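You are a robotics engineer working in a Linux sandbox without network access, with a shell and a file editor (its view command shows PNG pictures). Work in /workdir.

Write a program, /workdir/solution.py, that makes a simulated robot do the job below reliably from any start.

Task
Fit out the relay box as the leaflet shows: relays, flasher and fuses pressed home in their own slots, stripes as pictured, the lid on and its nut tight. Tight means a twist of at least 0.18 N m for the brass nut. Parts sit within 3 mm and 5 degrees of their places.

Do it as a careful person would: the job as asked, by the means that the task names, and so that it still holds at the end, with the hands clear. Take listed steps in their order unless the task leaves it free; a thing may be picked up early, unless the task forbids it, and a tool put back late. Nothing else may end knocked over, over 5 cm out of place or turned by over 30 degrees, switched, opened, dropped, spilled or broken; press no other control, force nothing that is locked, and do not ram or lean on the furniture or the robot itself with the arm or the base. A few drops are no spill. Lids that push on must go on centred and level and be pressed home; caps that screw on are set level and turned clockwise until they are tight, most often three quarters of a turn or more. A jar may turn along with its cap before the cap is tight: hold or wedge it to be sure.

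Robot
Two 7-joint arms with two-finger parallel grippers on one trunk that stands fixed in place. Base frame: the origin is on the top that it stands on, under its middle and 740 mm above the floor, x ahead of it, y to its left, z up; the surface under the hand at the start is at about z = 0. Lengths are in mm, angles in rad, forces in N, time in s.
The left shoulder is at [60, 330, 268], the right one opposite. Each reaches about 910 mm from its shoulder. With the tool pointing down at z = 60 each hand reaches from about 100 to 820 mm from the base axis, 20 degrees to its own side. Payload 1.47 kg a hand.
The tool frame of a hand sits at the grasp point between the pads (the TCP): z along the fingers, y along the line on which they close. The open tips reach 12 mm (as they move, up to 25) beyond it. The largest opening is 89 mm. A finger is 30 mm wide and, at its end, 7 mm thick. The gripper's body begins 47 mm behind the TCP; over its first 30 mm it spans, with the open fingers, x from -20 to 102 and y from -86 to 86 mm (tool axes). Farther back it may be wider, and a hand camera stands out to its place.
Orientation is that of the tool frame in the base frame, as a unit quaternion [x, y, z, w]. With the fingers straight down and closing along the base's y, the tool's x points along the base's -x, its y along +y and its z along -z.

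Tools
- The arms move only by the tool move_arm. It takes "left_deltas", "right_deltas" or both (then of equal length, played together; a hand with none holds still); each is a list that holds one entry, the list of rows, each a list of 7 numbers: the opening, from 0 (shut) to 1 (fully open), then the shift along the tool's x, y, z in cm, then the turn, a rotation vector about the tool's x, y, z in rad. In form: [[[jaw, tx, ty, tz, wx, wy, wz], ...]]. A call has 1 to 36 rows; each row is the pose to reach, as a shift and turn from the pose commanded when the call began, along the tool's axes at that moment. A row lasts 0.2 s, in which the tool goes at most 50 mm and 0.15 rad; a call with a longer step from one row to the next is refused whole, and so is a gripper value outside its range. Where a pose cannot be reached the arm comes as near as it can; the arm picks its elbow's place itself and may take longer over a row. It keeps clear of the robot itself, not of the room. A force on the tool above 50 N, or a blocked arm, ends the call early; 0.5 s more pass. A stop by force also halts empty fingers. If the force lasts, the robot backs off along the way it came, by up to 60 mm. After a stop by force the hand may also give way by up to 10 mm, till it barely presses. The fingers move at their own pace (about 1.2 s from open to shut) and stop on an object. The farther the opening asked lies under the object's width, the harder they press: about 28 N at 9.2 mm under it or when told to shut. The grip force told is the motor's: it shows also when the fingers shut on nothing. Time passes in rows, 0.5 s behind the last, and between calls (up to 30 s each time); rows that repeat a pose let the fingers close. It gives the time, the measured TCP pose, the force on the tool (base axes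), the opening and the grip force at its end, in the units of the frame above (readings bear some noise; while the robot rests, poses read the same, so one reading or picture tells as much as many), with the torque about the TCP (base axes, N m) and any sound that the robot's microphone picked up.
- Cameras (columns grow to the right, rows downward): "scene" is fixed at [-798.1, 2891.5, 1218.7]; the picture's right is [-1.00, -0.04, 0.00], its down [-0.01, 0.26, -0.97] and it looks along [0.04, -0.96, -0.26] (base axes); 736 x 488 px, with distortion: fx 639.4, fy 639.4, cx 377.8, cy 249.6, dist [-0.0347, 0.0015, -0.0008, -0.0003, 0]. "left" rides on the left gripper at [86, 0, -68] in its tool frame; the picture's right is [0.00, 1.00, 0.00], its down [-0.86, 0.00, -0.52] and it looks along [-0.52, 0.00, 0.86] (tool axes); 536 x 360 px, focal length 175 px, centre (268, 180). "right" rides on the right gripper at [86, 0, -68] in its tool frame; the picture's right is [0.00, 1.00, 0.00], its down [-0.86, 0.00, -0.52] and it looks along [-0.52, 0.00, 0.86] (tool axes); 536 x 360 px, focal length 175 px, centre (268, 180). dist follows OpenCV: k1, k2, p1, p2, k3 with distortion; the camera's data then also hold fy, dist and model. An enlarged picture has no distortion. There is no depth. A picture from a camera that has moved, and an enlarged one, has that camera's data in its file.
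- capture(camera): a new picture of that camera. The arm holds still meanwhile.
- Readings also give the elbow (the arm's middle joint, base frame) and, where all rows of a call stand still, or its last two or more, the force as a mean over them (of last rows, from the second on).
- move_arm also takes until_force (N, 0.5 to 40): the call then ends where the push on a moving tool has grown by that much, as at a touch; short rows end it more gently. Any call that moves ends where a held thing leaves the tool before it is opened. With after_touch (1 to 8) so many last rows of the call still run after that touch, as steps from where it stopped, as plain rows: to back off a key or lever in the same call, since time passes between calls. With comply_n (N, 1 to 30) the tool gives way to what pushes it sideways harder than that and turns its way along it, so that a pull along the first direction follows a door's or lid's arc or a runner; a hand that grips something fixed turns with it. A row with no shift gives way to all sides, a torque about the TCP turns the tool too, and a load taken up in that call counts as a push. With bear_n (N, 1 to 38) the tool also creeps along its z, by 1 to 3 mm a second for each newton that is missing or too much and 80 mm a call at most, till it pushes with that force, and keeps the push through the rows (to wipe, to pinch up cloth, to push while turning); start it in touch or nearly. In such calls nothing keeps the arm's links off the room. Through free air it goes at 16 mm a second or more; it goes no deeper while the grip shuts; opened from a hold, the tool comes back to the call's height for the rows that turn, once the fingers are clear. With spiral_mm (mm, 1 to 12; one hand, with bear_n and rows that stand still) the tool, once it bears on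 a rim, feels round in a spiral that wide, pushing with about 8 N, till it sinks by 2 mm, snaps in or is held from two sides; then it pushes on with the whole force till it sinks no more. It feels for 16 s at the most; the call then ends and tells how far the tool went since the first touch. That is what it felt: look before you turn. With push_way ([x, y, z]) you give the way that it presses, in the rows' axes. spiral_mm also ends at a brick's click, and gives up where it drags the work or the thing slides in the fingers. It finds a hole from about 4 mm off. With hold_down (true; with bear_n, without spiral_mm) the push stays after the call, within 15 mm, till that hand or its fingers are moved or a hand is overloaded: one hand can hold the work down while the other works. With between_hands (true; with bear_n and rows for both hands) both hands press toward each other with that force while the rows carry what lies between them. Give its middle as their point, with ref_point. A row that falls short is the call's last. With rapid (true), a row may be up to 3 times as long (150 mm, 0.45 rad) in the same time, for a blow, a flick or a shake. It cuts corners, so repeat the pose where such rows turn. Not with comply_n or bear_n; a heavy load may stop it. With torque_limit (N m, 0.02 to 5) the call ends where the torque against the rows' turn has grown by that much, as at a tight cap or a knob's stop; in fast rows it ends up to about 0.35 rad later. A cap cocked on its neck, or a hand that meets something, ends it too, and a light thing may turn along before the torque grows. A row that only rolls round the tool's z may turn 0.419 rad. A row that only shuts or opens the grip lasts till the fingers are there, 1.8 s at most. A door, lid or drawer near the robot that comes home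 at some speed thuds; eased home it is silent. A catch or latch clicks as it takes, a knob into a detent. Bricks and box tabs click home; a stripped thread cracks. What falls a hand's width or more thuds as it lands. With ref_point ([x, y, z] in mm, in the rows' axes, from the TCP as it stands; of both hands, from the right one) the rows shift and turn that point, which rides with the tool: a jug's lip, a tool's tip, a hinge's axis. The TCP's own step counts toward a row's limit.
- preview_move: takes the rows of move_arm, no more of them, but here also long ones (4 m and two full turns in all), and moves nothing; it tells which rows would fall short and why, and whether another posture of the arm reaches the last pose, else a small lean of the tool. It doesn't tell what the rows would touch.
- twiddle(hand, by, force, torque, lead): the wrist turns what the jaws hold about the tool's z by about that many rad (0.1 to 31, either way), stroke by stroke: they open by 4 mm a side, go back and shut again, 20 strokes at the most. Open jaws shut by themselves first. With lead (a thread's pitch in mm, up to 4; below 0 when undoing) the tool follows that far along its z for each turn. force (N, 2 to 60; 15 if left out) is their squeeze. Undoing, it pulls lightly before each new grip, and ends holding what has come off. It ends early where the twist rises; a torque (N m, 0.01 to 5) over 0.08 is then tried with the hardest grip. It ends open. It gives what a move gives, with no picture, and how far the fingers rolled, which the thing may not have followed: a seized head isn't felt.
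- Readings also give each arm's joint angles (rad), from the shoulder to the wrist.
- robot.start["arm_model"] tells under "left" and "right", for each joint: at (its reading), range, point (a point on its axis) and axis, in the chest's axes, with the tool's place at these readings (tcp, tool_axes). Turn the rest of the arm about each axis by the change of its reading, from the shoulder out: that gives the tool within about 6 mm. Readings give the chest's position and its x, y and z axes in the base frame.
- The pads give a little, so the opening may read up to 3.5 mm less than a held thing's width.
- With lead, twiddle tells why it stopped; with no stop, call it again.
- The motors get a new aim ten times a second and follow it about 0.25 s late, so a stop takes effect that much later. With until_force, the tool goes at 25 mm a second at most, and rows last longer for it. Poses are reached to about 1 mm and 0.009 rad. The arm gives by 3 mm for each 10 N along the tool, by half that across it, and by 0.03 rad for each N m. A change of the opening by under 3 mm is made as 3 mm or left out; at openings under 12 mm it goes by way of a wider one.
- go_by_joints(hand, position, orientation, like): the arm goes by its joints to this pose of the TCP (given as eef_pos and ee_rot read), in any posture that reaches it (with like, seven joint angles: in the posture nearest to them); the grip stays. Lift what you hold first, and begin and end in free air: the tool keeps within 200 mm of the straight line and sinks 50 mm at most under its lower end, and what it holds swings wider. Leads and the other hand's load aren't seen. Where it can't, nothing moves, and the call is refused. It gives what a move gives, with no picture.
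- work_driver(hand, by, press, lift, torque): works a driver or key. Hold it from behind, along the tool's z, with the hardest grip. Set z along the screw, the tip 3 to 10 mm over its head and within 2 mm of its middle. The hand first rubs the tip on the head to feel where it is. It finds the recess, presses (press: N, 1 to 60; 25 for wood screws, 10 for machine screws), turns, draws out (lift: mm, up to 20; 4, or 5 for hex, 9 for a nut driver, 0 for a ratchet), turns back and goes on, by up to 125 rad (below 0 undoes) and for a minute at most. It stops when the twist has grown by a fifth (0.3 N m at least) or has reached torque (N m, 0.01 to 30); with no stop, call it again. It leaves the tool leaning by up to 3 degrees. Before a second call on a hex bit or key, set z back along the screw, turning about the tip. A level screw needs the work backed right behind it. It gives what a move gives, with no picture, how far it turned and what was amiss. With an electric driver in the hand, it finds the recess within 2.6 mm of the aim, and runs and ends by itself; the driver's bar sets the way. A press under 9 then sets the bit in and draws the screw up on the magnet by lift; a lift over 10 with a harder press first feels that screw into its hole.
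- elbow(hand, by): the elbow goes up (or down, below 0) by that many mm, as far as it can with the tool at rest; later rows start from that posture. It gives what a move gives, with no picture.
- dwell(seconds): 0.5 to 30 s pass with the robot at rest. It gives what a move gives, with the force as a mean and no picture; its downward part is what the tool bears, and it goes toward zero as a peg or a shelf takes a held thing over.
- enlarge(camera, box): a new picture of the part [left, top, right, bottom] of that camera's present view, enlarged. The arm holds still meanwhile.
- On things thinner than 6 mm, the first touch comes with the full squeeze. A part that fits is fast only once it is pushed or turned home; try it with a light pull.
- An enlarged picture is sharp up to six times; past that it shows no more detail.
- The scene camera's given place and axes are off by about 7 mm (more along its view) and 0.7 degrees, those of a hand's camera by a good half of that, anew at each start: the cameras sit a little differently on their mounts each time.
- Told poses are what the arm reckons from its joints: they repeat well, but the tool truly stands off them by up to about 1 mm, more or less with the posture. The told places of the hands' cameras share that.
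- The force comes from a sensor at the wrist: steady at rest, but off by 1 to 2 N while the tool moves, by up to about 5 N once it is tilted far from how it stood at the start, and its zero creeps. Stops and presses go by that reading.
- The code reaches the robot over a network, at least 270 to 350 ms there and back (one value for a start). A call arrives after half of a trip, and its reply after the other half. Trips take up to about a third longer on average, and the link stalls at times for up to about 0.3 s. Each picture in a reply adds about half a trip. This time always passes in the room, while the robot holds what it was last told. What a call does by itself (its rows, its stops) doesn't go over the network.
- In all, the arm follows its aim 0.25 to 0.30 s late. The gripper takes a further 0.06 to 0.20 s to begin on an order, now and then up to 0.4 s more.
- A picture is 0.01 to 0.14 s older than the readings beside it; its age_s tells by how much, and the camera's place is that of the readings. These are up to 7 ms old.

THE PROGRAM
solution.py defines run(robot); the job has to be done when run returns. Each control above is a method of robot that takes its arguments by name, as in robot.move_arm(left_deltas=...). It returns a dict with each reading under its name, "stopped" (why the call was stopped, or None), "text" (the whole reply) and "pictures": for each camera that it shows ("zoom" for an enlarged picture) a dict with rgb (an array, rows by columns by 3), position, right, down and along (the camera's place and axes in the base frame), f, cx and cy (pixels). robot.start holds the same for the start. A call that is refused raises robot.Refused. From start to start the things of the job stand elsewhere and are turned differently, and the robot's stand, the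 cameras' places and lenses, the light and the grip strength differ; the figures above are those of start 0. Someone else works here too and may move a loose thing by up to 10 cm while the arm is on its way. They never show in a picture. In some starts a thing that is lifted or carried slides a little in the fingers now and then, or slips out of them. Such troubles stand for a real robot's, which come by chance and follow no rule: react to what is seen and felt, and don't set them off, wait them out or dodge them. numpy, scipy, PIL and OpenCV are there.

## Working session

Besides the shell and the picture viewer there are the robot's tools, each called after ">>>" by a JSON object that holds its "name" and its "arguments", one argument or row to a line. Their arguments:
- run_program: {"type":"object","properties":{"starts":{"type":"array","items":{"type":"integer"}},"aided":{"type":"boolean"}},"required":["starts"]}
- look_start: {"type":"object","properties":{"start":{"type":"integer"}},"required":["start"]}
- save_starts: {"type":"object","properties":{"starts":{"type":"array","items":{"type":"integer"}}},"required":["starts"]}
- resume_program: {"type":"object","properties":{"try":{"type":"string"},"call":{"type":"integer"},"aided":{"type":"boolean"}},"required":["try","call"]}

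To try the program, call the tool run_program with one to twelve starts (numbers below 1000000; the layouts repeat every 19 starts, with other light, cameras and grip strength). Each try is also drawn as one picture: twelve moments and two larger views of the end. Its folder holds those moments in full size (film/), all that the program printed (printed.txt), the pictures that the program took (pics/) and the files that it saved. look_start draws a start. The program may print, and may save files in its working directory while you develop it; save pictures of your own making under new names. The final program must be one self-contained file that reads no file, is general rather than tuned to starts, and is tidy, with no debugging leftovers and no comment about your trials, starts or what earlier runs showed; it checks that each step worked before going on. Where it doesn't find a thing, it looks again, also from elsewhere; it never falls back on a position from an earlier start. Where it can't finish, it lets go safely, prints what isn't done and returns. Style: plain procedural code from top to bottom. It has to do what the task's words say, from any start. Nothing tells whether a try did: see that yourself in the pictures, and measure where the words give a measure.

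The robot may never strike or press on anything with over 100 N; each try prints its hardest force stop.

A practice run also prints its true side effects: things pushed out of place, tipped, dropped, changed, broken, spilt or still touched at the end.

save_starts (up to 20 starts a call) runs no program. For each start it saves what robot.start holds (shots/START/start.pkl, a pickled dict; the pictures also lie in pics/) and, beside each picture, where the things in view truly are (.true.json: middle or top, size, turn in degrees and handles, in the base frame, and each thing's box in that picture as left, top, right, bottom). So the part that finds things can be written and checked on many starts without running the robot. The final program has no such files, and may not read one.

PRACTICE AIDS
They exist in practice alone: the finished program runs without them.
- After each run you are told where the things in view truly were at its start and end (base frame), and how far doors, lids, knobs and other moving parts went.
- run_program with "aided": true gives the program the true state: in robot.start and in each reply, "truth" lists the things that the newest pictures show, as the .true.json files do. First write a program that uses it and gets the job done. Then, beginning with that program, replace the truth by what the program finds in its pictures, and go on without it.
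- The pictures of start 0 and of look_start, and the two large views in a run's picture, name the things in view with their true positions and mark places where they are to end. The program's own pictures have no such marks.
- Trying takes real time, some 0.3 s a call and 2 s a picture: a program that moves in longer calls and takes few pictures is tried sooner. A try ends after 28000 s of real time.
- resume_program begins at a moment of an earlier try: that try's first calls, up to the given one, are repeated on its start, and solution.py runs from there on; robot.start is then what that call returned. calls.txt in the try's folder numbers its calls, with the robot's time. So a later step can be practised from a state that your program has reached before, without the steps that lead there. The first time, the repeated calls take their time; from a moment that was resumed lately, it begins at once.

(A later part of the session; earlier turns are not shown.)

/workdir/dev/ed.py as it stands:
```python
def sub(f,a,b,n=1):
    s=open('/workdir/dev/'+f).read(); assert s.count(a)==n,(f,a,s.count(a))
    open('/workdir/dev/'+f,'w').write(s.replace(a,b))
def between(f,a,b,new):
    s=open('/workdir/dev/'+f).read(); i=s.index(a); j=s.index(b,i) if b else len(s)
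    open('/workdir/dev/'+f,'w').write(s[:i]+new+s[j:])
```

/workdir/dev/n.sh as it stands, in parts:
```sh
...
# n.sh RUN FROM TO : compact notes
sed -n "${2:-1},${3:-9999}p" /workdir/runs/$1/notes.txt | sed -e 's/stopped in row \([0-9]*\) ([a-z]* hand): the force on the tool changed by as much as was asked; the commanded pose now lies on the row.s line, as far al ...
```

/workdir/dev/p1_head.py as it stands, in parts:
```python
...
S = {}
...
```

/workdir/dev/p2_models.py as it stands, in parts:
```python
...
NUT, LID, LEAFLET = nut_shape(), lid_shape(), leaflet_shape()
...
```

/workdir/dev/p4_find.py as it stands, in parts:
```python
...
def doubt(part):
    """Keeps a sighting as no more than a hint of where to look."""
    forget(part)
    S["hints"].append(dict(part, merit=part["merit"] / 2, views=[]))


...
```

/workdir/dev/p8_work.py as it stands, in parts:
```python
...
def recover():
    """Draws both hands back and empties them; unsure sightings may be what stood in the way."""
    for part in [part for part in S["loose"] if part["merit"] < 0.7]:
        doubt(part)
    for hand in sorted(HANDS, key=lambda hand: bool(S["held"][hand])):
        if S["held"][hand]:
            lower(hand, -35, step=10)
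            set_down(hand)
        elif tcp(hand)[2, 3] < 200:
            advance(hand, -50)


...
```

```bash
cd /workdir; python3 - <<'E'
exec(open('dev/ed.py').read())
sub('p8_work.py','''    for part in [part for part in S["loose"] if part["merit"] < 0.7]:
        doubt(part)
''','''    for part in S["loose"]:
        if part["merit"] < 0.7 and part["shape"] is not LID:
            doubt(part)
''')
E
for s in 48; do echo == $s; grep -n '\*' runs/023_start$s/notes.txt | sed -e 's/  */ /g' | cut -c1-150 | grep -E 'picked|TROUBLE|nudge|no way|None|survey' | grep -vE 'relay|flasher'; done; for s in 37 38; do grep -B5 -A9 'TROUBLE' runs/023_start$s/notes.txt | sed -e 's/  */ /g' | cut -c1-120 | grep -v ' pic '; grep 'examine orange' runs/023_start$s/notes.txt | sed -e 's/  */ /g'; done
```

```text
== 48
33:[58 #36] *STEP surveying
39:[62 #42] *survey left ((55, 230, 370), 25, 17) 32.4s 
51:[62 #42] *STEP surveying
60:[111 #52] *survey right ((55, 230, 370), 25, 17) 17.0s 
359:[472 #254] *picked green fuse l lay cost 3.9 w34 gap4.5 [415.1 412.7 34.6] l11 c-161
380:[523 #275] *picked green fuse r pass cost 2.9 w29 gap4.5 [164.5 -4.6 37.6] l0 c30
462:[631 #340] *picked orange fuse l lay cost 4.1 w34 gap4.5 [264.4 272. 40.2] l15 c-177
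481:[674 #360] *picked orange fuse l pass cost 2.4 w29 gap4.5 [163.9 115.6 37.6] l0 c-149
566:[787 #427] *picked yellow fuse l lay cost 4.0 w34 gap4.5 [247.4 317.7 40. ] l15 c-162
586:[830 #448] *picked yellow fuse l pass cost 2.6 w29 gap4.5 [162.5 78. 37.4] l0 c149
668:[941 #517] *picked blue fuse l lay cost 4.4 w29 gap4.5 [242. 406.1 40.4] l15 c-176
690:[993 #539] *picked blue fuse l pass cost 2.5 w29 gap4.5 [164.1 78.1 37.5] l0 c149
773:[1106 #607] *picked yellow fuse l lay cost 3.5 w34 gap4.5 [367.9 295.3 37.7] l0 c179
794:[1153 #628] *picked yellow fuse l pass cost 2.3 w29 gap4.5 [164.7 107.3 37.6] l0 c149
874:[1260 #697] *picked red fuse l lay cost 3.9 w29 gap4.5 [421.1 300.2 30.3] l9 c170
895:[1307 #719] *picked red fuse l pass cost 2.4 w29 gap4.5 [165. 114.3 37.5] l0 c-151
977:[1424 #788] *picked lid r fit cost 0.7 w40 gap4.5 [ 295.2 -192.4 89. ] l0 c-82
1065:[1510 #856] *examine nut [305. 263. 66.] -> None 11.3s
1077:[1526 #861] *examine nut [315. 264. 39.] -> None 10.9s
1085:[1541 #869] *survey left ((-40, 290, 300), 90, 15) 15.2s 
1097:[1569 #879] *survey right ((-40, 290, 300), 90, 15) 0.3s 
1115:[1582 #886] *examine nut [316. 283. 42.] -> None 15.4s
1125:[1603 #891] *examine nut [180. 282. 42.] -> None 9.3s
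1137:[1616 #896] *examine nut [313. 245. 42.] -> None 11.0s
1146:[1631 #901] *examine nut [295. 314. 42.] -> None 6.5s
1157:[1642 #906] *examine nut [295. 368. 42.] -> None 10.5s
1173:[1658 #911] *examine nut [313. 196. 42.] -> None 16.9s
1183:[1681 #916] *examine nut [207. 317. 39.] -> None 8.4s
1193:[1696 #921] *examine nut [207. 209. 38.] -> None 8.8s
1201:[1709 #929] *survey left ((-110, 170, 300), 170, 15) 5.6s 
1213:[1727 #940] *survey right ((-110, 170, 300), 170, 15) 1.8s 
1224:[1742 #947] *examine nut [202. 196. 42.] -> None 5.2s
1237:[1752 #952] *examine nut [311. 337. 40.] -> None 11.6s
1245:[1770 #960] *survey left ((20, 120, 260), 45, 25) 8.8s 
1258:[1796 #972] *survey right ((20, 120, 260), 45, 25) 2.6s 
1274:[1815 #980] *examine nut [295. 213. 42.] -> None 9.2s
1290:[1882 #995] *picked nut r lay cost 2.9 w27 gap4.5 [ 81.7 -166.6 31.1] l15 c27
1311:[1924 #1016] *picked nut r fit cost 0.3 w27 gap4.5 [ 156.5 -129. 39.1] l0 c-119
[614 #347] mv4 l [207.9 -43.5 92.6] l0 c90 F [0.2, -0.2, 0.6] w 37.5 g 0.1 q 0.0 0.0 1.2 2.5 -0.0 0.7 -0.4 
[620 #349] mv20 l [208.8 -44. 37.6] l0 c90 F [0.1, -0.1, 0.6] w 37.5 g 0.0 q 0.2 0.3 1.0 2.5 -0.5 0.6 -0.0 {'until_force
[622 #350] mv1 l [208.8 -44.1 37.7] l0 c90 F [0.2, -0.1, 0.3] w 0.0 g 22.3 q 0.2 0.3 1.0 2.5 -0.5 0.6 -0.0 
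[623 #351] mv1 l [208.8 -44.1 37.7] l0 c90 F [0.2, -0.1, 0.1] w 38.1 g 0.1 q 0.2 0.3 1.0 2.5 -0.5 0.6 -0.0 
[623 #351] *TROUBLE in pick_up the fingers missed the orange fuse
[624 #352] mv2 l [208.2 -43.9 87.5] l0 c90 F [0.2, 0.0, 0.0] w 38.1 g 0.0 q -0.1 0.1 1.3 2.5 -0.1 0.7 -0.3 
[630 #354] mv18 l [320.6 519.8 339.3] l0 c-150 F [0.1, -0.1, 0.2] w 14.8 g 0.0 q -0.7 -0.5 0.0 2.2 0.0 1.5 -0.1 
[635 #356] mv15 l [208. 14.3 168. ] l0 c90 F [0.2, -0.3, 0.4] w 59.6 g 0.1 q 0.2 -0.5 0.9 2.5 0.5 1.0 -0.8 
[637 #358] mv2 l [208.1 -71.1 168.6] l0 c90 F [0.2, -0.2, 0.2] w 59.6 g 0.1 q -0.1 -0.2 1.2 2.3 0.2 0.9 -0.5 
[637 #359] locate orange fuse [195. -61. 47.] z[ 0.94 -0.03 0.34] m0.07 1.4s
[637 #359] *examine orange fuse [208. -61. 16.] -> None 1.8s
[642 #361] mv8 l [307. 240.1 299.6] l15 c90 F [-0.3, -0.6, 0.3] w 88.5 g 0.1 q 0.1 -0.8 0.0 2.5 0.3 1.4 -1.5 
[562 #323] *examine orange fuse [467. 276. 6.] -> orange fuse [467. 277. 4.] z[ 0.17 0.99 -0. ] m0.98 2.5s
[608 #345] *examine orange fuse [208. -61. 18.] -> orange fuse [208. -61. 16.] z[-0. -1. -0.] m0.91 3.5s
[637 #359] *examine orange fuse [208. -61. 16.] -> None 1.8s
[666 #382] *examine orange fuse [ 223. -143. 16.] -> orange fuse [ 223. -143. 16.] z[-0.01 -1. 0. ] m0.85 5.1s
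[591 #354] mv14 r [ 214.3 -113.6 92.1] l0 c150 F [0.3, 0.6, -0.4] w 38.4 g 0.0 q 0.3 -0.6 0.7 2.9 0.6 0.8 1.1 
[597 #356] mv20 r [ 213.2 -114.1 37.5] l0 c150 F [-0.1, 0.6, -0.4] w 38.4 g 0.0 q 0.3 -0.3 0.9 2.9 0.6 0.5 1.1 {'until_f
[598 #357] mv1 r [ 213.1 -114.2 37.4] l0 c149 F [-0.1, 0.4, -0.6] w 0.0 g 20.7 q 0.3 -0.3 0.9 2.9 0.6 0.5 1.1 
[600 #358] mv1 r [ 213.1 -114.2 37.4] l0 c149 F [0.0, 0.3, -0.7] w 38.1 g 0.2 q 0.3 -0.3 0.9 2.9 0.6 0.5 1.1 
[600 #358] *TROUBLE in pick_up the fingers missed the orange fuse
[601 #359] mv2 r [ 212.7 -113.6 87.7] l0 c149 F [0.3, 0.7, -0.2] w 38.1 g 0.0 q 0.3 -0.6 0.7 2.9 0.6 0.8 1.1 
[605 #361] mv14 r [ 319.2 -520.4 340.8] l0 c150 F [0.0, 0.4, -0.4] w 14.9 g 0.0 q -0.1 -0.6 -0.4 2.2 -0.2 1.5 0.1 
[609 #363] mv11 r [ 158.9 -170.3 168.5] l0 c-120 F [0.5, 0.4, -0.4] w 59.5 g 0.1 q 0.7 -1.1 0.3 3.0 0.2 1.3 -0.3 
[611 #365] mv2 r [203.3 -96.9 170.8] l0 c-120 F [0.1, 0.3, -0.4] w 59.5 g 0.0 q 0.7 -0.7 0.3 2.8 0.2 1.0 -0.2 
[611 #366] locate orange fuse [ 231. -187. 16.] z[-0.95 0.31 -0. ] m0.89 0.9s
[611 #366] locate orange fuse [ 188. -101. 4.] z[-1. 0.06 0. ] m0.19 1.2s
[611 #366] *examine orange fuse [ 198. -105. 17.] -> orange fuse [ 231. -187. 16.] z[-0.95 0.31 -0. ] m0.89 2.5s
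[538 #332] *examine orange fuse [310. 326. 7.] -> orange fuse [313. 317. 16.] z[-0.38 -0.93 -0. ] m0.87 8.6s
[584 #352] *examine orange fuse [ 198. -104. 21.] -> orange fuse [ 198. -105. 16.] z[-0.86 0.51 -0. ] m0.90 1.4s
[611 #366] *examine orange fuse [ 198. -105. 17.] -> orange fuse [ 231. -187. 16.] z[-0.95 0.31 -0. ] m0.89 2.5s
[619 #371] *examine orange fuse [ 231. -187. 16.] -> orange fuse [ 231. -187. 16.] z[-0.95 0.31 -0. ] m0.94 1.2s
```

```bash
cd /workdir && cat dev/build.sh && wc -l dev/p*.py && ls runs | tail -20
```

```text
#!/bin/bash
cd /workdir/dev; if [ "$1" = final ]; then cat p[1-8]_*.py > ../solution.py; else cat p[1-8]_*.py debug.py $1 > ../solution.py; fi; python3 -c "import sys;sys.path.insert(0,'/workdir');import solution" && wc -l ../solution.py
   81 dev/p1_head.py
  257 dev/p2_models.py
  223 dev/p3_fit.py
  250 dev/p4_find.py
  286 dev/p5_move.py
  174 dev/p6_look.py
  192 dev/p7_plan.py
  423 dev/p8_work.py
 1886 total
019_start20
020_start22
020_start23
020_start25
020_start28
020_start30
020_start32
021_start32
022_start22
022_start24
022_start28
022_start30
022_start33
022_start35
023_start35
023_start36
023_start37
023_start38
023_start39
023_start48
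```

```bash
cd /workdir && cat dev/p1_head.py dev/p6_look.py
```

```text
"""Fits out the relay box: relays, flasher, fuses, lid and nut, in the leaflet's order.

Lengths are in mm.  Poses are 4 x 4 matrices in the base frame.  Each hand camera is first
calibrated on the box's deck; parts are then measured by fitting their edges in the pictures.
"""
import cv2
import numpy as np
from numpy.linalg import inv, norm
from scipy.optimize import least_squares
from scipy.spatial.transform import Rotation

HANDS = ("left", "right")
S = {}


class Trouble(Exception):
    """A step did not work out."""


# ---------------------------------------------------------------- poses

def pose(R=np.eye(3), p=(0, 0, 0)):
    T = np.eye(4)
    T[:3, :3], T[:3, 3] = R, p
    return T


def shift(x=0.0, y=0.0, z=0.0):
    return pose(p=(x, y, z))


def spin(w):
    return cv2.Rodrigues(np.array(w, float))[0]


def turn(axis, degrees):
    return pose(spin(np.eye(3)["xyz".index(axis)] * np.radians(degrees)))


def rotvec(T):
    return Rotation.from_matrix(T[:3, :3]).as_rotvec()


def small(v):
    """The pose of a shift and a rotation vector."""
    return pose(spin(v[3:6]), v[:3])


def apply(T, points):
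    return np.asarray(points, float) @ T[:3, :3].T + T[:3, 3]


def unit(v):
    return v / np.maximum(norm(v, axis=-1, keepdims=True), 1e-9)


def wrapped(degrees):
    return (degrees + 180) % 360 - 180


def grid(*axes):
    return np.array(np.meshgrid(*axes, indexing="ij"), float).reshape(len(axes), -1).T


def span(reach, step):
    return np.arange(-(reach // step), reach // step + 1) * step


def heading(T):
    return np.degrees(np.arctan2(T[1, 0], T[0, 0]))


def lean(T):
    """How far a tool leans from pointing straight down (degrees)."""
    return np.degrees(np.arccos(np.clip(-T[2, 2], -1, 1)))


def down(p, yaw=0.0, pitch=0.0):
    """Tool pointing down at p; at yaw 0 its camera is on the robot's side."""
    return shift(*p) @ turn("z", yaw) @ turn("y", 180 + pitch)



# ---------------------------------------------------------------- looking

# Where a hand surveys its own half of the table from: place beside the box, yaw and pitch.
STATIONS = [((55, 230, 370), 25, 17), ((-40, 290, 300), 90, 15), ((-110, 170, 300), 170, 15),
            ((20, 120, 260), 45, 25)]


def screens():
    """The blocks of the hands and of the fitted parts, which may hide things from a camera."""
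    blocks = [each for hand in HANDS for each in placed(tcp(hand), gripper(jaw_gap(hand))[:-4])]
    for part in S["fitted"]:
        blocks += placed(part["T"], part["shape"]["solid"])
    return blocks


def look(hand, point, half):
    """An enlarged picture that shows at least half mm to each side of the point."""
    lens = S["lens"][hand]
    M = inv(tcp(hand) @ lens["mount"] @ S["mount_error"][hand])
    whole = np.array(lens["rgb"].shape[1::-1])
    size = whole * np.clip(lens["f"] * half / apply(M, point)[2] / whole[1], 1 / 12, 1 / 2)
    centre = np.clip(project(lens, M, point), size, whole - size)
    box = [int(round(v)) for v in (*centre - size, *centre + size)]
    view = make_view(call("enlarge", camera=hand, box=box)["pictures"]["zoom"], hand)
    return dict(view, hide=screens() + (fixtures() if hand in S["boxes"] else []))


def find_box():
    """Seeks the deck, turned any way, in front of the robot."""
    centre = shift(330, 0, DECK_HEIGHT)
    for x, half in ((380, 190), (380, 320), (300, 320)):
        for hand in HANDS:
            move(hand, down((x, 270 * side_of(hand), 380), 25 * side_of(hand), 15))
        for hand in HANDS:
            view = look(hand, centre[:3, 3], half)
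            T, score = max((match_deck(view, centre @ turn("z", yaw), half, 2.0)
                            for yaw in range(0, 360, 4)), key=lambda match: match[1])
            if score > 0.35:
                return T
    raise Trouble("the box is not in sight")


def calibrate_camera(hand):
    side, centre, views = side_of(hand), S["box"][:3, 3], []
    park(other(hand))
    for place, yaw, pitch in (((20, 0, 150), 0, 0), ((0, 40 * side, 190), 80, 0),
                              ((-50, 0, 170), 160, 10), ((40, 170 * side, 310), 45, 15)):
        if travel(hand, [down(centre + place, side * (yaw + more), pitch) for more in (0, 25)]):
            views.append(look(hand, centre, 95))
    S["box"] = S["boxes"][hand] = calibrate(hand, views, S["box"])


def begin(robot):
    """Finds the box and the leaflet, calibrates the cameras and surveys the table."""
    S.update(robot=robot, reading=robot.start, arms=robot.start["arm_model"], aim={}, opening={},
             lens={}, white={}, boxes={}, mount_error={}, held={}, loose=[], hints=[], fitted=[],
             missed=[], used=[], searches=0, snaps=0)
    for hand in HANDS:
        lens = make_view(robot.start["pictures"][hand], hand)
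        S["lens"][hand] = dict(lens, mount=inv(tcp(hand)) @ lens["told"])
        S["aim"][hand], S["opening"][hand] = tcp(hand), jaw_gap(hand)
        S["mount_error"][hand], S["held"][hand] = np.eye(4), None
    S["box"] = find_box()
    # Until the leaflet is measured, all room behind the board counts as taken by it.
    S["leaflet"] = S["box"] @ shift(110, 0, -DECK_HEIGHT)
    wide = [look(hand, S["box"][:3, 3], 999) for hand in HANDS]
    for hand in HANDS[::-1]:
        persist("calibrating", calibrate_camera, hand)
    leaflet, score = find_leaflet(wide)
    if score > 0.3:
        S["leaflet"] = leaflet
    for hand in HANDS:
        persist("surveying", survey, hand, STATIONS[0], KINDS)
    # The lid is the one loose thing that is big enough to be in the hands' way.
    persist("looking for the lid", find, "lid")


def survey(hand, station, kinds):
    """Notes the parts that show on the hand's half of the table, and hints of others."""
    (x, y, z), yaw, pitch = station
    side, centre = side_of(hand), S["box"][:3, 3] * (1, 1, 0)
    park(other(hand))
    goals = [down(centre + (x, side * y, z), side * (yaw + more), pitch) for more in (0, 30)]
    if not travel(hand, goals, FULL_OPENING):
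        return
    tiles = [(x, y, 125) for x in (-135, 35) for y in (95, 305)]
    if station is not STATIONS[0]:
        tiles += [(170, 260, 170), (-230, 120, 170)]
    views = (look(hand, centre + (x, side * y, BOARD_HEIGHT), half) for x, y, half in tiles)
    seen = [part for view in views for kind in kinds
            for part in sightings(view, kind, station is not STATIONS[0])]
    for part in sorted(seen, key=lambda part: -part["merit"]):
        if part["merit"] > 0.6 and not parts_near(place_of(part), 14):
            S["loose"].append(part)
        elif all(each["kind"] != part["kind"] or norm(place_of(each) - place_of(part)) > 30
                 for each in S["loose"] + S["fitted"] + S["hints"]):
            doubt(part)


def close_views(point, half):
    """Two views of a point, from above and aslant; if need be the hand leans off the trunk."""
    pairs = [(cost + tilt / 20, about(point, turn("y", tilt)) @ down(point, yaw)
              @ shift(-75, 0, -80 - half), aside)
             for cost, aside in ((0, shift(85)), (0.4, shift(10, 85)), (0.4, shift(10, -85)))
             for yaw in range(0, 360, 30) for tilt in (0, 30)]
    for hand in hands_for(point):
        park(other(hand))
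        pairs.sort(key=lambda pair: pair[0] + effort(hand, pair[1], pair[1] @ pair[2]))
        for _, first, aside in pairs[:50]:
            second = first @ aside
            room = clearance(gripper(60), line(first, second), obstacles() + [UNSEEN])
            path = room.min() > 10 and route(hand, first, 60, then=[second])
            if path:
                follow(hand, path, 60)
                view = look(hand, point, half)
                follow(hand, line(first, second))
                return [view, look(hand, point, half)]
    return None


def hands_for(point):
    return HANDS if point[1] > S["box"][1, 3] - 40 else HANDS[::-1]


def examine(kind, point):
    """Measures a part of this kind near the point, if there is one, and what lies beside it."""
    half = 58 + max(KINDS[kind][0]["half"])
    views = close_views(point, half)
    stale = [part for part in S["loose"] if norm((place_of(part) - point)[:2]) < 55
             and (part["kind"] == kind or views and part["shape"] is not LID)]
    forget(*stale)
    if not views:
        return None
    likely = {part["kind"] for part in stale} | {"nut"} | {name for name in KINDS if "fuse" in name}
    fits = []
    for name in [kind] + [name for name in KINDS if name in likely - {kind}]:
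        tried = [place_of(part) for part in fits if part["merit"] > 0.8]
        for pair in (views, views[::-1]):
            places = sorted(patches(pair[0], name), key=lambda place: norm(place - point))
            for place in places[:4] + [point] * (name == kind):
                if (norm((place - point)[:2]) < 1.2 * half and not parts_near(place, 14)
                        and all(norm(place - before) > 14 for before in tried)):
                    tried.append(place)
                    fits.append(locate(pair, name, place))
    found = []
    for part in sorted(fits, key=lambda part: -part["merit"]):
        least = 0.6 if part["kind"] != kind else 0.5 if kind == "nut" else 0.55
        if part["merit"] > least and not parts_near(place_of(part), 12):
            S["loose"].append(part)
            found += [part] * (part["kind"] == kind)
    return min(found, key=lambda part: norm(place_of(part) - point), default=None)


def find(kind):
    """A loose part of this kind, freshly measured; the table is searched again if need be."""
    while True:
        leads = [part for part in S["loose"] + S["hints"] if part["kind"] == kind]
        if leads:
            lead = max(leads, key=lambda part: part["merit"])
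            part = examine(kind, place_of(lead))
            forget(lead)
            if part and norm((place_of(part) - place_of(lead))[:2]) > 25:
                part = examine(kind, place_of(part))
            if part:
                weed(but=part)
                return part
        elif S["searches"] < 2 * len(STATIONS):
            S["searches"] += 1
            for hand in HANDS:
                survey(hand, STATIONS[S["searches"] % len(STATIONS)], [kind])
        else:
            raise Trouble("the %s is nowhere to be seen" % kind)
```

```bash
cd /workdir && cat dev/p4_find.py dev/p5_move.py
```

```text
# ---------------------------------------------------------------- finding parts

def middle(shape, T):
    return apply(T, (0, 0, shape["height"] / 2))


def place_of(part):
    return middle(part["shape"], part["T"])


def parts_near(point, reach):
    known = S["loose"] + [part for part in S["fitted"] if part["shape"] is not LID]
    return [part for part in known if norm((place_of(part) - point)[:2]) < reach
            and abs(place_of(part)[2] - point[2]) < 30]


def forget(*parts):
    for name in ("loose", "hints"):
        S[name] = [part for part in S[name] if all(part is not gone for gone in parts)]


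def doubt(part):
    """Keeps a sighting as no more than a hint of where to look."""
    forget(part)
    S["hints"].append(dict(part, merit=part["merit"] / 2, views=[]))


def weed(but):
    """There are only so many parts of each kind; the least likely sightings of more are doubted."""
    for part in sorted(S["loose"], key=lambda part: part["merit"]):
        known = sum(each["kind"] == part["kind"] for each in S["loose"] + S["fitted"])
        if part is not but and known > max(1, sum(kind == part["kind"] for kind, _ in PLUGS)):
            doubt(part)


def hsv_of(view):
    balanced = cv2.GaussianBlur(view["rgb"], (0, 0), 0.8) / S["white"][view["hand"]]
    return cv2.cvtColor(balanced.astype("f4"), cv2.COLOR_RGB2HSV)


def paint_match(hsv, paint):
    hue, tolerance, pale, vivid, dark, bright = paint
    h, s, v = np.moveaxis(hsv, -1, 0)
    margins = [(tolerance - np.abs(wrapped(h - hue))) / 6,
               (s - pale) / 0.1, (vivid - s) / 0.06, (v - dark) / 0.12, (bright - v) / 0.12]
    return np.clip(np.min(margins, axis=0) + 0.5, 0, 1).astype("f4")


def paint_map(view, kind):
    cache = view["cache"]
    if kind not in cache:
        hsv = hsv_of(view)
        cache[kind] = paint_match(hsv, KINDS[kind][1])
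        if kind == "nut":
            cache[kind] = np.maximum(cache[kind], 0.55 * paint_match(hsv, GLARE))
    return cache[kind]


def paint_share(views, kind, T):
    """How much of the part's body shows its paint, in the view that shows it best."""
    shape, shares = KINDS[kind][0], [0.0]
    points = apply(T, grid(*[(-0.6, 0, 0.6)] * 3) * (*shape["half"], shape["height"] / 2)
                   + (0, 0, shape["height"] / 2))
    for view in views:
        pixels = project(view, inv(camera(view)), points)
        shown = in_picture(view, pixels) & ~hidden(points, camera(view)[:3, 3], view["hide"])
        if shown.sum() > 8:
            shares.append(sample(paint_map(view, kind), pixels[shown]).mean())
    return max(shares)


def peaks(image, least, radius):
    size = 2 * int(radius) + 1
    return np.argwhere((image > least) & (image == cv2.dilate(image, np.ones((size, size)))))


def patches(view, kind):
    """Places where the view may show a part of this kind."""
    if kind == "lid":
        return handle_places(view)
    radius = 10 * view["f"] / norm(camera(view)[:3, 3] - ground_point(view, BOARD_HEIGHT))
    paint = paint_map(view, kind)
    inner, outer = (cv2.GaussianBlur(paint, (0, 0), k * radius) for k in (0.55, 2.2))
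    return [resting_point(view, at[::-1]) for at in peaks(inner - outer, 0.16, radius)]


def hole_places(view, height):
    """Where the view shows small dark holes in a grey face, taken to be at this height."""
    radius = 3.9 * view["f"] / norm(camera(view)[:3, 3] - ground_point(view, height))
    grey = cv2.GaussianBlur(np.log(view["rgb"].mean(2, dtype="f4") + 8), (0, 0), 0.3 * radius)
    size = int(1.8 * radius + 0.5)
    ring = cv2.circle(np.zeros((2 * size + 1,) * 2, "u1"), (size, size), size, 1)
    depth = cv2.GaussianBlur(cv2.erode(grey, ring) - grey, (0, 0), 0.2 * radius)
    painted = cv2.GaussianBlur(paint_map(view, "lid"), (0, 0), 2 * radius) > 0.3
    return [ground_point(view, height, at[::-1]) for at in peaks(depth * painted, 0.2, 2 * radius)]


def handle_places(view):
    """The lid's handle is about as grey as the board; it is sought by its hole and its outline."""
    T = shift(*ground_point(view, BOARD_HEIGHT + LID["pins"]))
    holes = [hole - (0, 0, 5) for hole in hole_places(view, T[2, 3] + LID["height"])]
    steps = span(min(150, 270 * norm((camera(view) - T)[:3, 3]) / view["f"]), 3)
    offsets = grid(steps, steps, [0])
    view = dict(view, hide=[])
    scores = np.max([sweep([view], LID, T @ turn("z", yaw), offsets, 2.5)
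                     for yaw in range(0, 180, 6)], axis=0).reshape(len(steps), -1)
    found = sorted(peaks(scores, 0.25, 8), key=lambda at: -scores[tuple(at)])
    places = [middle(LID, T) + (*steps[at], 0) for at in found[:3]]
    return holes + [place for place in places if all(norm(place - hole) > 14 for hole in holes)]


def ground_point(view, height, pixel=None):
    """Where the ray through a pixel (else through the picture's middle) meets a level plane."""
    pixel = np.array(view["rgb"].shape[1::-1]) / 2 if pixel is None else pixel
    eye = camera(view)
    ray = eye[:3, :3] @ np.r_[(pixel - view["centre"]) / view["f"], 1]
    return eye[:3, 3] + ray * (height - eye[2, 3]) / min(ray[2], -0.05)


def resting_point(view, pixel):
    """Where the middle of a small part is that shows at a pixel, if it rests on something."""
    for height in sorted({B[2, 3] + half[2] for B, half in fixtures()[:-1]}, reverse=True):
        point = ground_point(view, height + 9, pixel)
        if floor_under(point) > height - 1:
            break
    return point


def corners(blocks):
    return np.concatenate([apply(B, grid(*[(-1, 1)] * 3) * half) for B, half in blocks])


def fixtures():
    """The blocks of all that is fixed, with the stud last."""
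    covered = any(part["shape"] is LID for part in S["fitted"])
    cover = placed(LID_SEAT, LID["blocks"]) if covered else []
    return [TABLE, *placed(S["box"], [BOARD, *RACKS, *HOUSING, *cover, *DECK["solid"]])]


def floor_under(point):
    """The height of the highest fixed top under a point."""
    return max(B[2, 3] + half[2] for B, half in fixtures()[:-1]
               if B is TABLE[0] or (np.abs(apply(inv(B), point)) < half)[:2].all())


def off_pedestals(points):
    """How far points are from the axis of the nearer arm."""
    return norm(np.abs(points[..., :2]) - PEDESTALS[0][0][:2, 3], axis=-1)


def about(point, rotation):
    return shift(*point) @ rotation @ shift(*-point)


def level_pose(shape, T):
    """The pose in which the part would rest squarely on what is under it, if T is near one."""
    centre = middle(shape, T)
    up = np.eye(3)[np.abs(T[2, :3]).argmax()]
    if shape["round"] and not up[2]:
        up = unit(T[2, :3] * (1, 1, 0))
    up = T[:3, :3] @ up * np.sign(T[2, :3] @ up)
    T = about(centre, pose(spin(np.cross(up, (0, 0, 1))))) @ T
    lifts = [floor_under(centre + (dx, dy, 0)) - corners(placed(T, shape[body]))[:, 2].min()
             for body in ("solid", "blocks") for dx, dy in grid((-4, 0, 4), (-4, 0, 4))]
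    lift = min(lifts, key=abs)
    return shift(z=lift) @ T if abs(lift) < 6 and up[2] > 0.975 else None


def fit_part(views, kind, T):
    """Fits a part's pose, squarely at rest where the pictures allow that."""
    shape = KINDS[kind][0]
    T, score = refine(views, shape, T, (4, 4, 4, 10, 10, 10))
    level = level_pose(shape, T)
    if level is not None:
        level, level_score = refine(views, shape, level, (4, 4, 0.1, 0.02, 0.02, 10))
        if level_score > 0.87 * score:
            T, score = level, max(score, level_score) + 0.03
    sunk = floor_under(middle(shape, T)) - middle(shape, T)[2]
    paint = paint_share(views, kind, T)
    merit = score * min(1, 0.4 + paint) * (1 if sunk < 0 else 0.8)
    return {"kind": kind, "shape": shape, "T": T, "merit": merit,
            "views": [dict(view, cache={}) for view in views]}


def ray_offsets(view, point, depths, reach):
    """Shifts along the view's ray through a point, and up to reach beside it."""
    along = np.multiply.outer(depths, unit(point - camera(view)[:3, 3]))
    return (along[:, None] + grid(span(reach, 1.5), span(reach, 1.5), [0])).reshape(-1, 3)


def rough_poses(view, kind, point, reach, rests=None):
    """The likeliest ways for a part to lie near a point, as one view has them."""
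    shape, guesses = KINDS[kind][0], []
    depths, reach = (np.arange(-72, 25, 12), 4.5) if shape is LID and not rests else ([0], reach)
    offsets = ray_offsets(view, point, depths, reach)
    paint = cv2.blur(paint_map(view, kind), (9, 9))
    painted = 0.7 + 0.3 * sample(paint, project(view, inv(camera(view)), point + offsets))
    view = dict(view, hide=[])
    for rest, period in shape["rests"][:rests]:
        turned = []
        for yaw in range(0, period, 5 if shape is LID else 10):
            T = shift(*point) @ turn("z", yaw) @ rest @ shift(z=-shape["height"] / 2)
            scores = sweep([view], shape, T, offsets, 1.2) * painted
            turned.append((scores.max(), shift(*offsets[scores.argmax()]) @ T))
        guesses += sorted(turned, key=lambda guess: -guess[0])[:2]
    return sorted(guesses, key=lambda guess: -guess[0])


def sightings(view, kind, thorough):
    """The parts of a kind that one view may show; unless thorough, plugs are taken to stand."""
    rests = None if thorough or kind.endswith(("fuse", "nut")) else 1
    for point in patches(view, kind):
        x, y, _ = apply(inv(S["box"]), point)
        on_box = abs(x) < 68 and abs(y) < 115
        behind = apply(inv(S["leaflet"]), point)
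        if (behind[0] > 0 and abs(behind[1]) < 215 or off_pedestals(point) < 80 or abs(y) > 490
                or hidden(point[None], camera(view)[:3, 3], placed(S["box"], CLUTTER))[0]
                or not thorough and (on_box or parts_near(point, 12))):
            continue
        rough = rough_poses(view, kind, point, 6, rests)
        if rough[0][0] > 0.3:
            part = max((fit_part([view], kind, T) for T in best(rough, 3)),
                       key=lambda part: part["merit"])
            if part["merit"] > 0.42:
                yield part


def locate(views, kind, point):
    """Finds a part, lying or leaning in any way, that the first view shows near a point."""
    shape, fits = KINDS[kind][0], []
    rough = best(rough_poses(views[0], kind, point, 9), 10)
    offsets = ray_offsets(views[0], point, span(30, 1.5), 1.5)
    for angle in (0, 18):
        tilts = [turn("z", way) @ turn("x", angle) @ turn("z", -way)
                 for way in range(0, 360 if angle else 1, 45)]
        guesses = [slid(views, shape, about(middle(shape, T), tilt) @ T, offsets)
                   for T in rough for tilt in tilts]
        fits += [fit_part(views, kind, T) for T in best(guesses, 5)]
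        found = max(fits, key=lambda part: part["merit"])
        if found["merit"] > 0.8:
            break
    return found


def find_leaflet(views):
    offsets = grid(span(60, 4), span(160, 4), [0]) @ S["box"][:3, :3].T
    guesses = [slid(views, LEAFLET, S["box"] @ shift(150, 0, -DECK_HEIGHT) @ turn("z", yaw),
                    offsets, 3) for yaw in span(9, 1.5)]
    return refine(views, LEAFLET, best(guesses, 1)[0], (5, 5, 1, 0.1, 1, 2), reaches=(4, 3, 2))


# ---------------------------------------------------------------- room to move

FULL_OPENING = 88.9
PALM = [block((-36, 36), (-52, 52), (-150, -46)), block((72, 112), (-13, 13), (-102, -65)),
        block((36, 72), (-13, 13), (-125, -80)), block((-58, -30), (-18, 18), (-125, -80)),
        block((-60, 60), (-60, 60), (-330, -150))]


def tip_depth(opening):
    """How far the finger tips reach beyond the TCP."""
    return np.sqrt(54.7 ** 2 - (opening / 2 - 9.45) ** 2) - 30


def gripper(opening):
    """The hand's blocks in its tool frame; the fingers thicken in steps toward the palm."""
    steps = ((15, 7, 0), (10, 13.5, 9.5), (14, 26, 41), (14, 38, 48), (14, 50, 55))
    return [block((-half, half), (side * opening / 2, side * (opening / 2 + thick)),
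                  (-47, tip_depth(opening) - back))
            for half, thick, back in steps for side in (-1, 1)] + PALM


def clearance(blocks, poses, around):
    """For each pose, the blocks' least gap to those around, or a bit less; below 0 they overlap."""
    if not around:
        return np.full(len(poses), 99.0)
    if len(poses) > 100:
        return np.concatenate([clearance(blocks, poses[k:k + 100], around)
                               for k in range(0, len(poses), 100)])
    (A, a), (B, b) = stacked(blocks), stacked(around)
    A, a = (np.array(poses)[:, None] @ A).reshape(-1, 4, 4), np.tile(a, (len(poses), 1))
    centres = (A[None, :, :3, 3] - B[:, None, :3, 3]) @ B[:, :3, :3]
    gaps = norm((np.abs(centres) - b[:, None]).clip(0), axis=2).T - norm(a, axis=1)[:, None]
    i, j = np.nonzero(gaps < 16)
    R = B[j, :3, :3].swapaxes(1, 2) @ A[i, :3, :3]
    t = (B[j, None, :3, 3] - A[i, None, :3, 3]) @ A[i, :3, :3]
    own = np.broadcast_to(np.eye(3), R.shape)
    crossed = np.cross(own[:, :, None], R[:, None]).reshape(-1, 9, 3)
    axes = unit(np.concatenate([own, R, crossed + (1e-5, 0, 0)], axis=1))
    apart = (np.abs(axes @ t.swapaxes(1, 2)) - np.abs(axes) @ a[i, :, None]
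             - np.abs(axes @ R.swapaxes(1, 2)) @ b[j, :, None])
    gaps[i, j] = apart.max(axis=(1, 2), initial=-99)
    return gaps.reshape(len(poses), -1).min(1)


def hand_blocks(hand, opening=None):
    """The blocks of a hand and of what it holds, in its tool frame."""
    held = S["held"][hand]
    if held:
        return gripper(held["width"]) + placed(inv(held["grip"]), held["shape"]["blocks"])
    return gripper(S["opening"][hand] if opening is None else opening)


def robot_blocks(hand):
    """What the hand must keep clear of on the robot itself."""
    return PEDESTALS + placed(tcp(other(hand)), hand_blocks(other(hand)))


def blocks_of(parts):
    return [each for part in parts for each in placed(part["T"], part["shape"]["blocks"])]


def firm_things():
    return (fixtures() + placed(S["box"], CLUTTER) + placed(S["leaflet"], LEAFLET["blocks"])
            + blocks_of(S["fitted"]))


def loose_things(but=None):
    return blocks_of(part for part in S["loose"] if part is not but)


def obstacles(but=None):
    """The blocks of everything on the table, beginning with the table and the board."""
    return firm_things() + loose_things(but)


def wrist_roll(hand, T):
    """Roughly how far the wrist is rolled from the middle of its range (degrees)."""
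    x, y = T[:2, 3] - S["arms"][hand]["point"][0][:2]
    return wrapped(heading(T) - np.degrees(np.arctan2(y, x)))


def wrist_end(hand, path):
    """Roughly how far from its middle the last joint is at the end of a path (degrees)."""
    rolls = [wrist_roll(hand, T) for T in (S["aim"][hand], *path)]
    return abs(np.degrees(S["reading"][hand + "_joint angles"][6])
               + wrapped(np.diff(rolls)).sum() * S["arms"][hand]["axis"][6][2])


def effort(hand, *poses):
    """A cost for rolling the wrist from pose to pose, and for coming near the arm's limits."""
    rolls = np.array([wrist_roll(hand, T) for T in (S["aim"][hand], *poses)])
    wrists = np.array([apply(T, (0, 0, -269)) for T in poses]) - S["reading"]["chest position"]
    stretch, apart = (norm(wrists - S["arms"][each]["point"][0], axis=1)
                      for each in (hand, other(hand)))
    return (np.abs(np.diff(rolls)).sum() / 600 + (np.abs(rolls[1:]) - 140).clip(0).sum() / 60
            + (np.abs(stretch - 460) - 250).clip(0).sum() / 8 + (210 - apart).clip(0).sum() / 25
            + (190 - norm(wrists[:, :2], axis=1)).clip(0).sum() / 50)


# ---------------------------------------------------------------- moving

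POSTURE = [-0.35, -0.55, -0.15, 2.2, -0.1, 1.5, 0.0]
DETOURS = [(0, 0), (140, 0), (190, 0), (240, 0), (140, 90), (240, 90), (290, 0), (190, 200),
           (330, 130)]


def call(control, **arguments):
    try:
        reply = getattr(S["robot"], control)(**arguments)
    except S["robot"].Refused as refusal:
        raise Trouble("the robot refused a call (%s)" % refusal)
    S["snaps"] += "snap" in reply["text"].partition("heard:")[2]
    if "left_eef_pos" in reply:
        S["reading"] = reply
    return reply


def tcp(hand):
    reading = S["reading"]
    return pose(Rotation.from_quat(reading[hand + "_ee_rot"]).as_matrix(),
                reading[hand + "_eef_pos"])


def jaw_gap(hand):
    return S["reading"][hand + "_grip_width"]


def force(hand):
    return np.array(S["reading"][hand + "_force"])


def side_of(hand):
    return 1 - 2 * HANDS.index(hand)


def other(hand):
    return HANDS[1 - HANDS.index(hand)]


def line(A, B, laps=0, step=45, bow=0):
    """Poses from A to B; laps adds full rolls about the tool's z, and bow a swerve ahead."""
    z = A[:3, :3].T @ B[:3, 2]
    swing = unit(np.cross((0, 0, 1), z)) * np.arccos(np.clip(z[2], -1, 1))
    roll = rotvec(spin(-swing) @ A[:3, :3].T @ B[:3, :3])[2] + 2 * np.pi * laps
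    way = (B - A)[:3, 3]
    count = int(max((norm(way) + 4 * bow) / step, (norm(swing) + abs(roll)) / 0.145)) + 1
    return [pose(A[:3, :3] @ spin(swing * t) @ spin((0, 0, roll * t)),
                 A[:3, 3] + way * t + (4 * bow * t * (1 - t), 0, 0))
            for t in np.arange(1, count + 1) / count]


def rows_for(hand, path):
    """The rows for a path; their turns run on past half a turn without a jump."""
    jaw, rows, w = min(1, S["opening"][hand] / FULL_OPENING), [], np.zeros(3)
    for T in path:
        D = inv(S["aim"][hand]) @ T
        axis = unit(rotvec(D))
        w = rotvec(D) + axis * 2 * np.pi * round(axis @ (w - rotvec(D)) / (2 * np.pi))
        rows.append([float(v) for v in (jaw, *D[:3, 3] / 10, *w)])
    return {hand + "_deltas": [rows]}


def play(hand, path, opening=None, **options):
    """Takes the tool through the poses; tells whether it went unhindered."""
    if opening is not None and not S["held"][hand]:
        S["opening"][hand] = opening
    for k in range(0, len(path), 21):
        piece = path[k:k + 21]
        reply = call("move_arm", **rows_for(hand, piece), **options)
        stopped = reply["stopped"] or "out of reach" in reply["text"]
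        miss = inv(piece[-1]) @ tcp(hand)
        miss = np.r_[miss[:3, 3], rotvec(miss)]
        close = not stopped and norm(miss[:3]) < 1.3 and norm(miss[3:]) < 0.012
        S["aim"][hand] = piece[-1] @ small(0.3 * miss) if close else tcp(hand)
        check_hold(hand)
        if stopped:
            return False
    return True


def leave(part, T):
    """Notes about where a part has been left; it is the first of its kind to be sought."""
    S["loose"].append(dict(part, T=T, merit=2, views=[]))


def check_hold(hand):
    held = S["held"][hand]
    if held and jaw_gap(hand) < held["width"] - 6:
        S["held"][hand], T = None, tcp(hand) @ inv(held["grip"])
        lowest = corners(placed(T, held["shape"]["blocks"]))[:, 2].min()
        leave(held, shift(z=floor_under(middle(held["shape"], T)) - lowest) @ T)
        raise Trouble("the %s slipped out of the fingers" % held["kind"])


def move(hand, T, opening=None, step=45, **options):
    return play(hand, line(S["aim"][hand], T, step=step), opening, **options)


def advance(hand, distance, opening=None, step=45, **options):
    """Moves the tool along its own axis."""
    return move(hand, S["aim"][hand] @ shift(z=distance), opening, step, **options)


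def set_jaws(hand, opening):
    play(hand, [S["aim"][hand]], opening)
    return jaw_gap(hand)


def shortfall(hand, path):
    """Why the arm could not follow the path, if it could not."""
    reply = call("preview_move", **rows_for(hand, path[::-1 - len(path) // 34][::-1]))
    return None if "every row is in reach" in reply else reply["text"]


def route(hand, T, opening=None, then=()):
    """A free way to T, if there is one and the hand can go on from there through then; else None.

    It rises straight up, crosses above all loose things, if need be in a bow away from the
    trunk, and comes straight down.
    """
    A, blocks, robot = S["aim"][hand], hand_blocks(hand, opening), robot_blocks(hand)
    onward = [P for ends in zip([T, *then], then) for P in line(*ends)]
    room = min(8, clearance(blocks, [A], robot)[0] - 1)
    if (clearance(blocks, [T], obstacles())[0] < 1
            or clearance(blocks, [T] + onward, robot).min() <= room):
        return None
    around = obstacles() + [UNSEEN]
    ends = {laps: wrist_end(hand, line(A, T, laps)) for laps in (0, 1, -1)}
    for laps in sorted((laps for laps in ends if ends[laps] < 260), key=ends.get):
        faults = []
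        for height, bow in DETOURS:
            up, over = (shift(z=max(0, height - P[2, 3])) @ P for P in (A, T))
            rise = line(A, up) + [up] if up[2, 3] > A[2, 3] else []
            fall = [over] + line(over, T) if over[2, 3] > T[2, 3] else []
            path = rise + line(up, over, laps, bow=bow) + fall
            crossing = [up] + line(up, over, laps, 20, bow)
            if (clearance(blocks, crossing, around).min() > 15
                    and clearance(blocks, path + crossing, robot).min() > room):
                faults.append(shortfall(hand, path + onward))
                if not faults[-1]:
                    return path
                if len(faults) == 5 or "7 at its end" in faults[-1]:
                    break
    return None


def follow(hand, path, opening=None):
    """Takes the hand along a path; where that ends among the things, it feels its way down."""
    low = clearance(hand_blocks(hand, opening), path, [UNSEEN]) < 15
    swift = len(path) - int(np.cumprod(low[::-1]).sum())
    free = play(hand, path[:swift], opening)
    for rest in (path[swift:], path[-1:]):
        free = free and play(hand, rest, opening, until_force=8)
        if free and norm((tcp(hand) - path[-1])[:3, 3]) < 4:
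            return
    raise Trouble("the %s hand did not get where it was sent" % hand)


def travel(hand, goals, opening=None):
    """Goes to the first of the poses to which there is a way; tells whether there was one."""
    for T in goals:
        path = route(hand, T, opening)
        if path:
            follow(hand, path, opening)
            return True
    return False


def park(hand):
    """Takes the hand up and out to its own side, from where its camera watches the box.

    The arm's posture drifts as it works, so here it is set back to one with the elbow up.
    """
    side = side_of(hand)
    T = down((320, 520 * side, 340), 210 * side)
    if norm((T - tcp(hand))[:3, 3]) > 5 and not travel(hand, [T], 15):
        follow(hand, line(S["aim"][hand], shift(z=max(0, 260 - tcp(hand)[2, 3])) @ S["aim"][hand]))
    if norm(np.subtract(S["reading"][hand + "_joint angles"], POSTURE)) > 0.5:
        call("go_by_joints", hand=hand, position=T[:3, 3].tolist(), like=POSTURE,
             orientation=Rotation.from_matrix(T[:3, :3]).as_quat().tolist())
        S["aim"][hand] = tcp(hand)
        check_hold(hand)
    if norm((T - tcp(hand))[:3, 3]) > 15:
        raise Trouble("the %s hand has no way out" % hand)
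```

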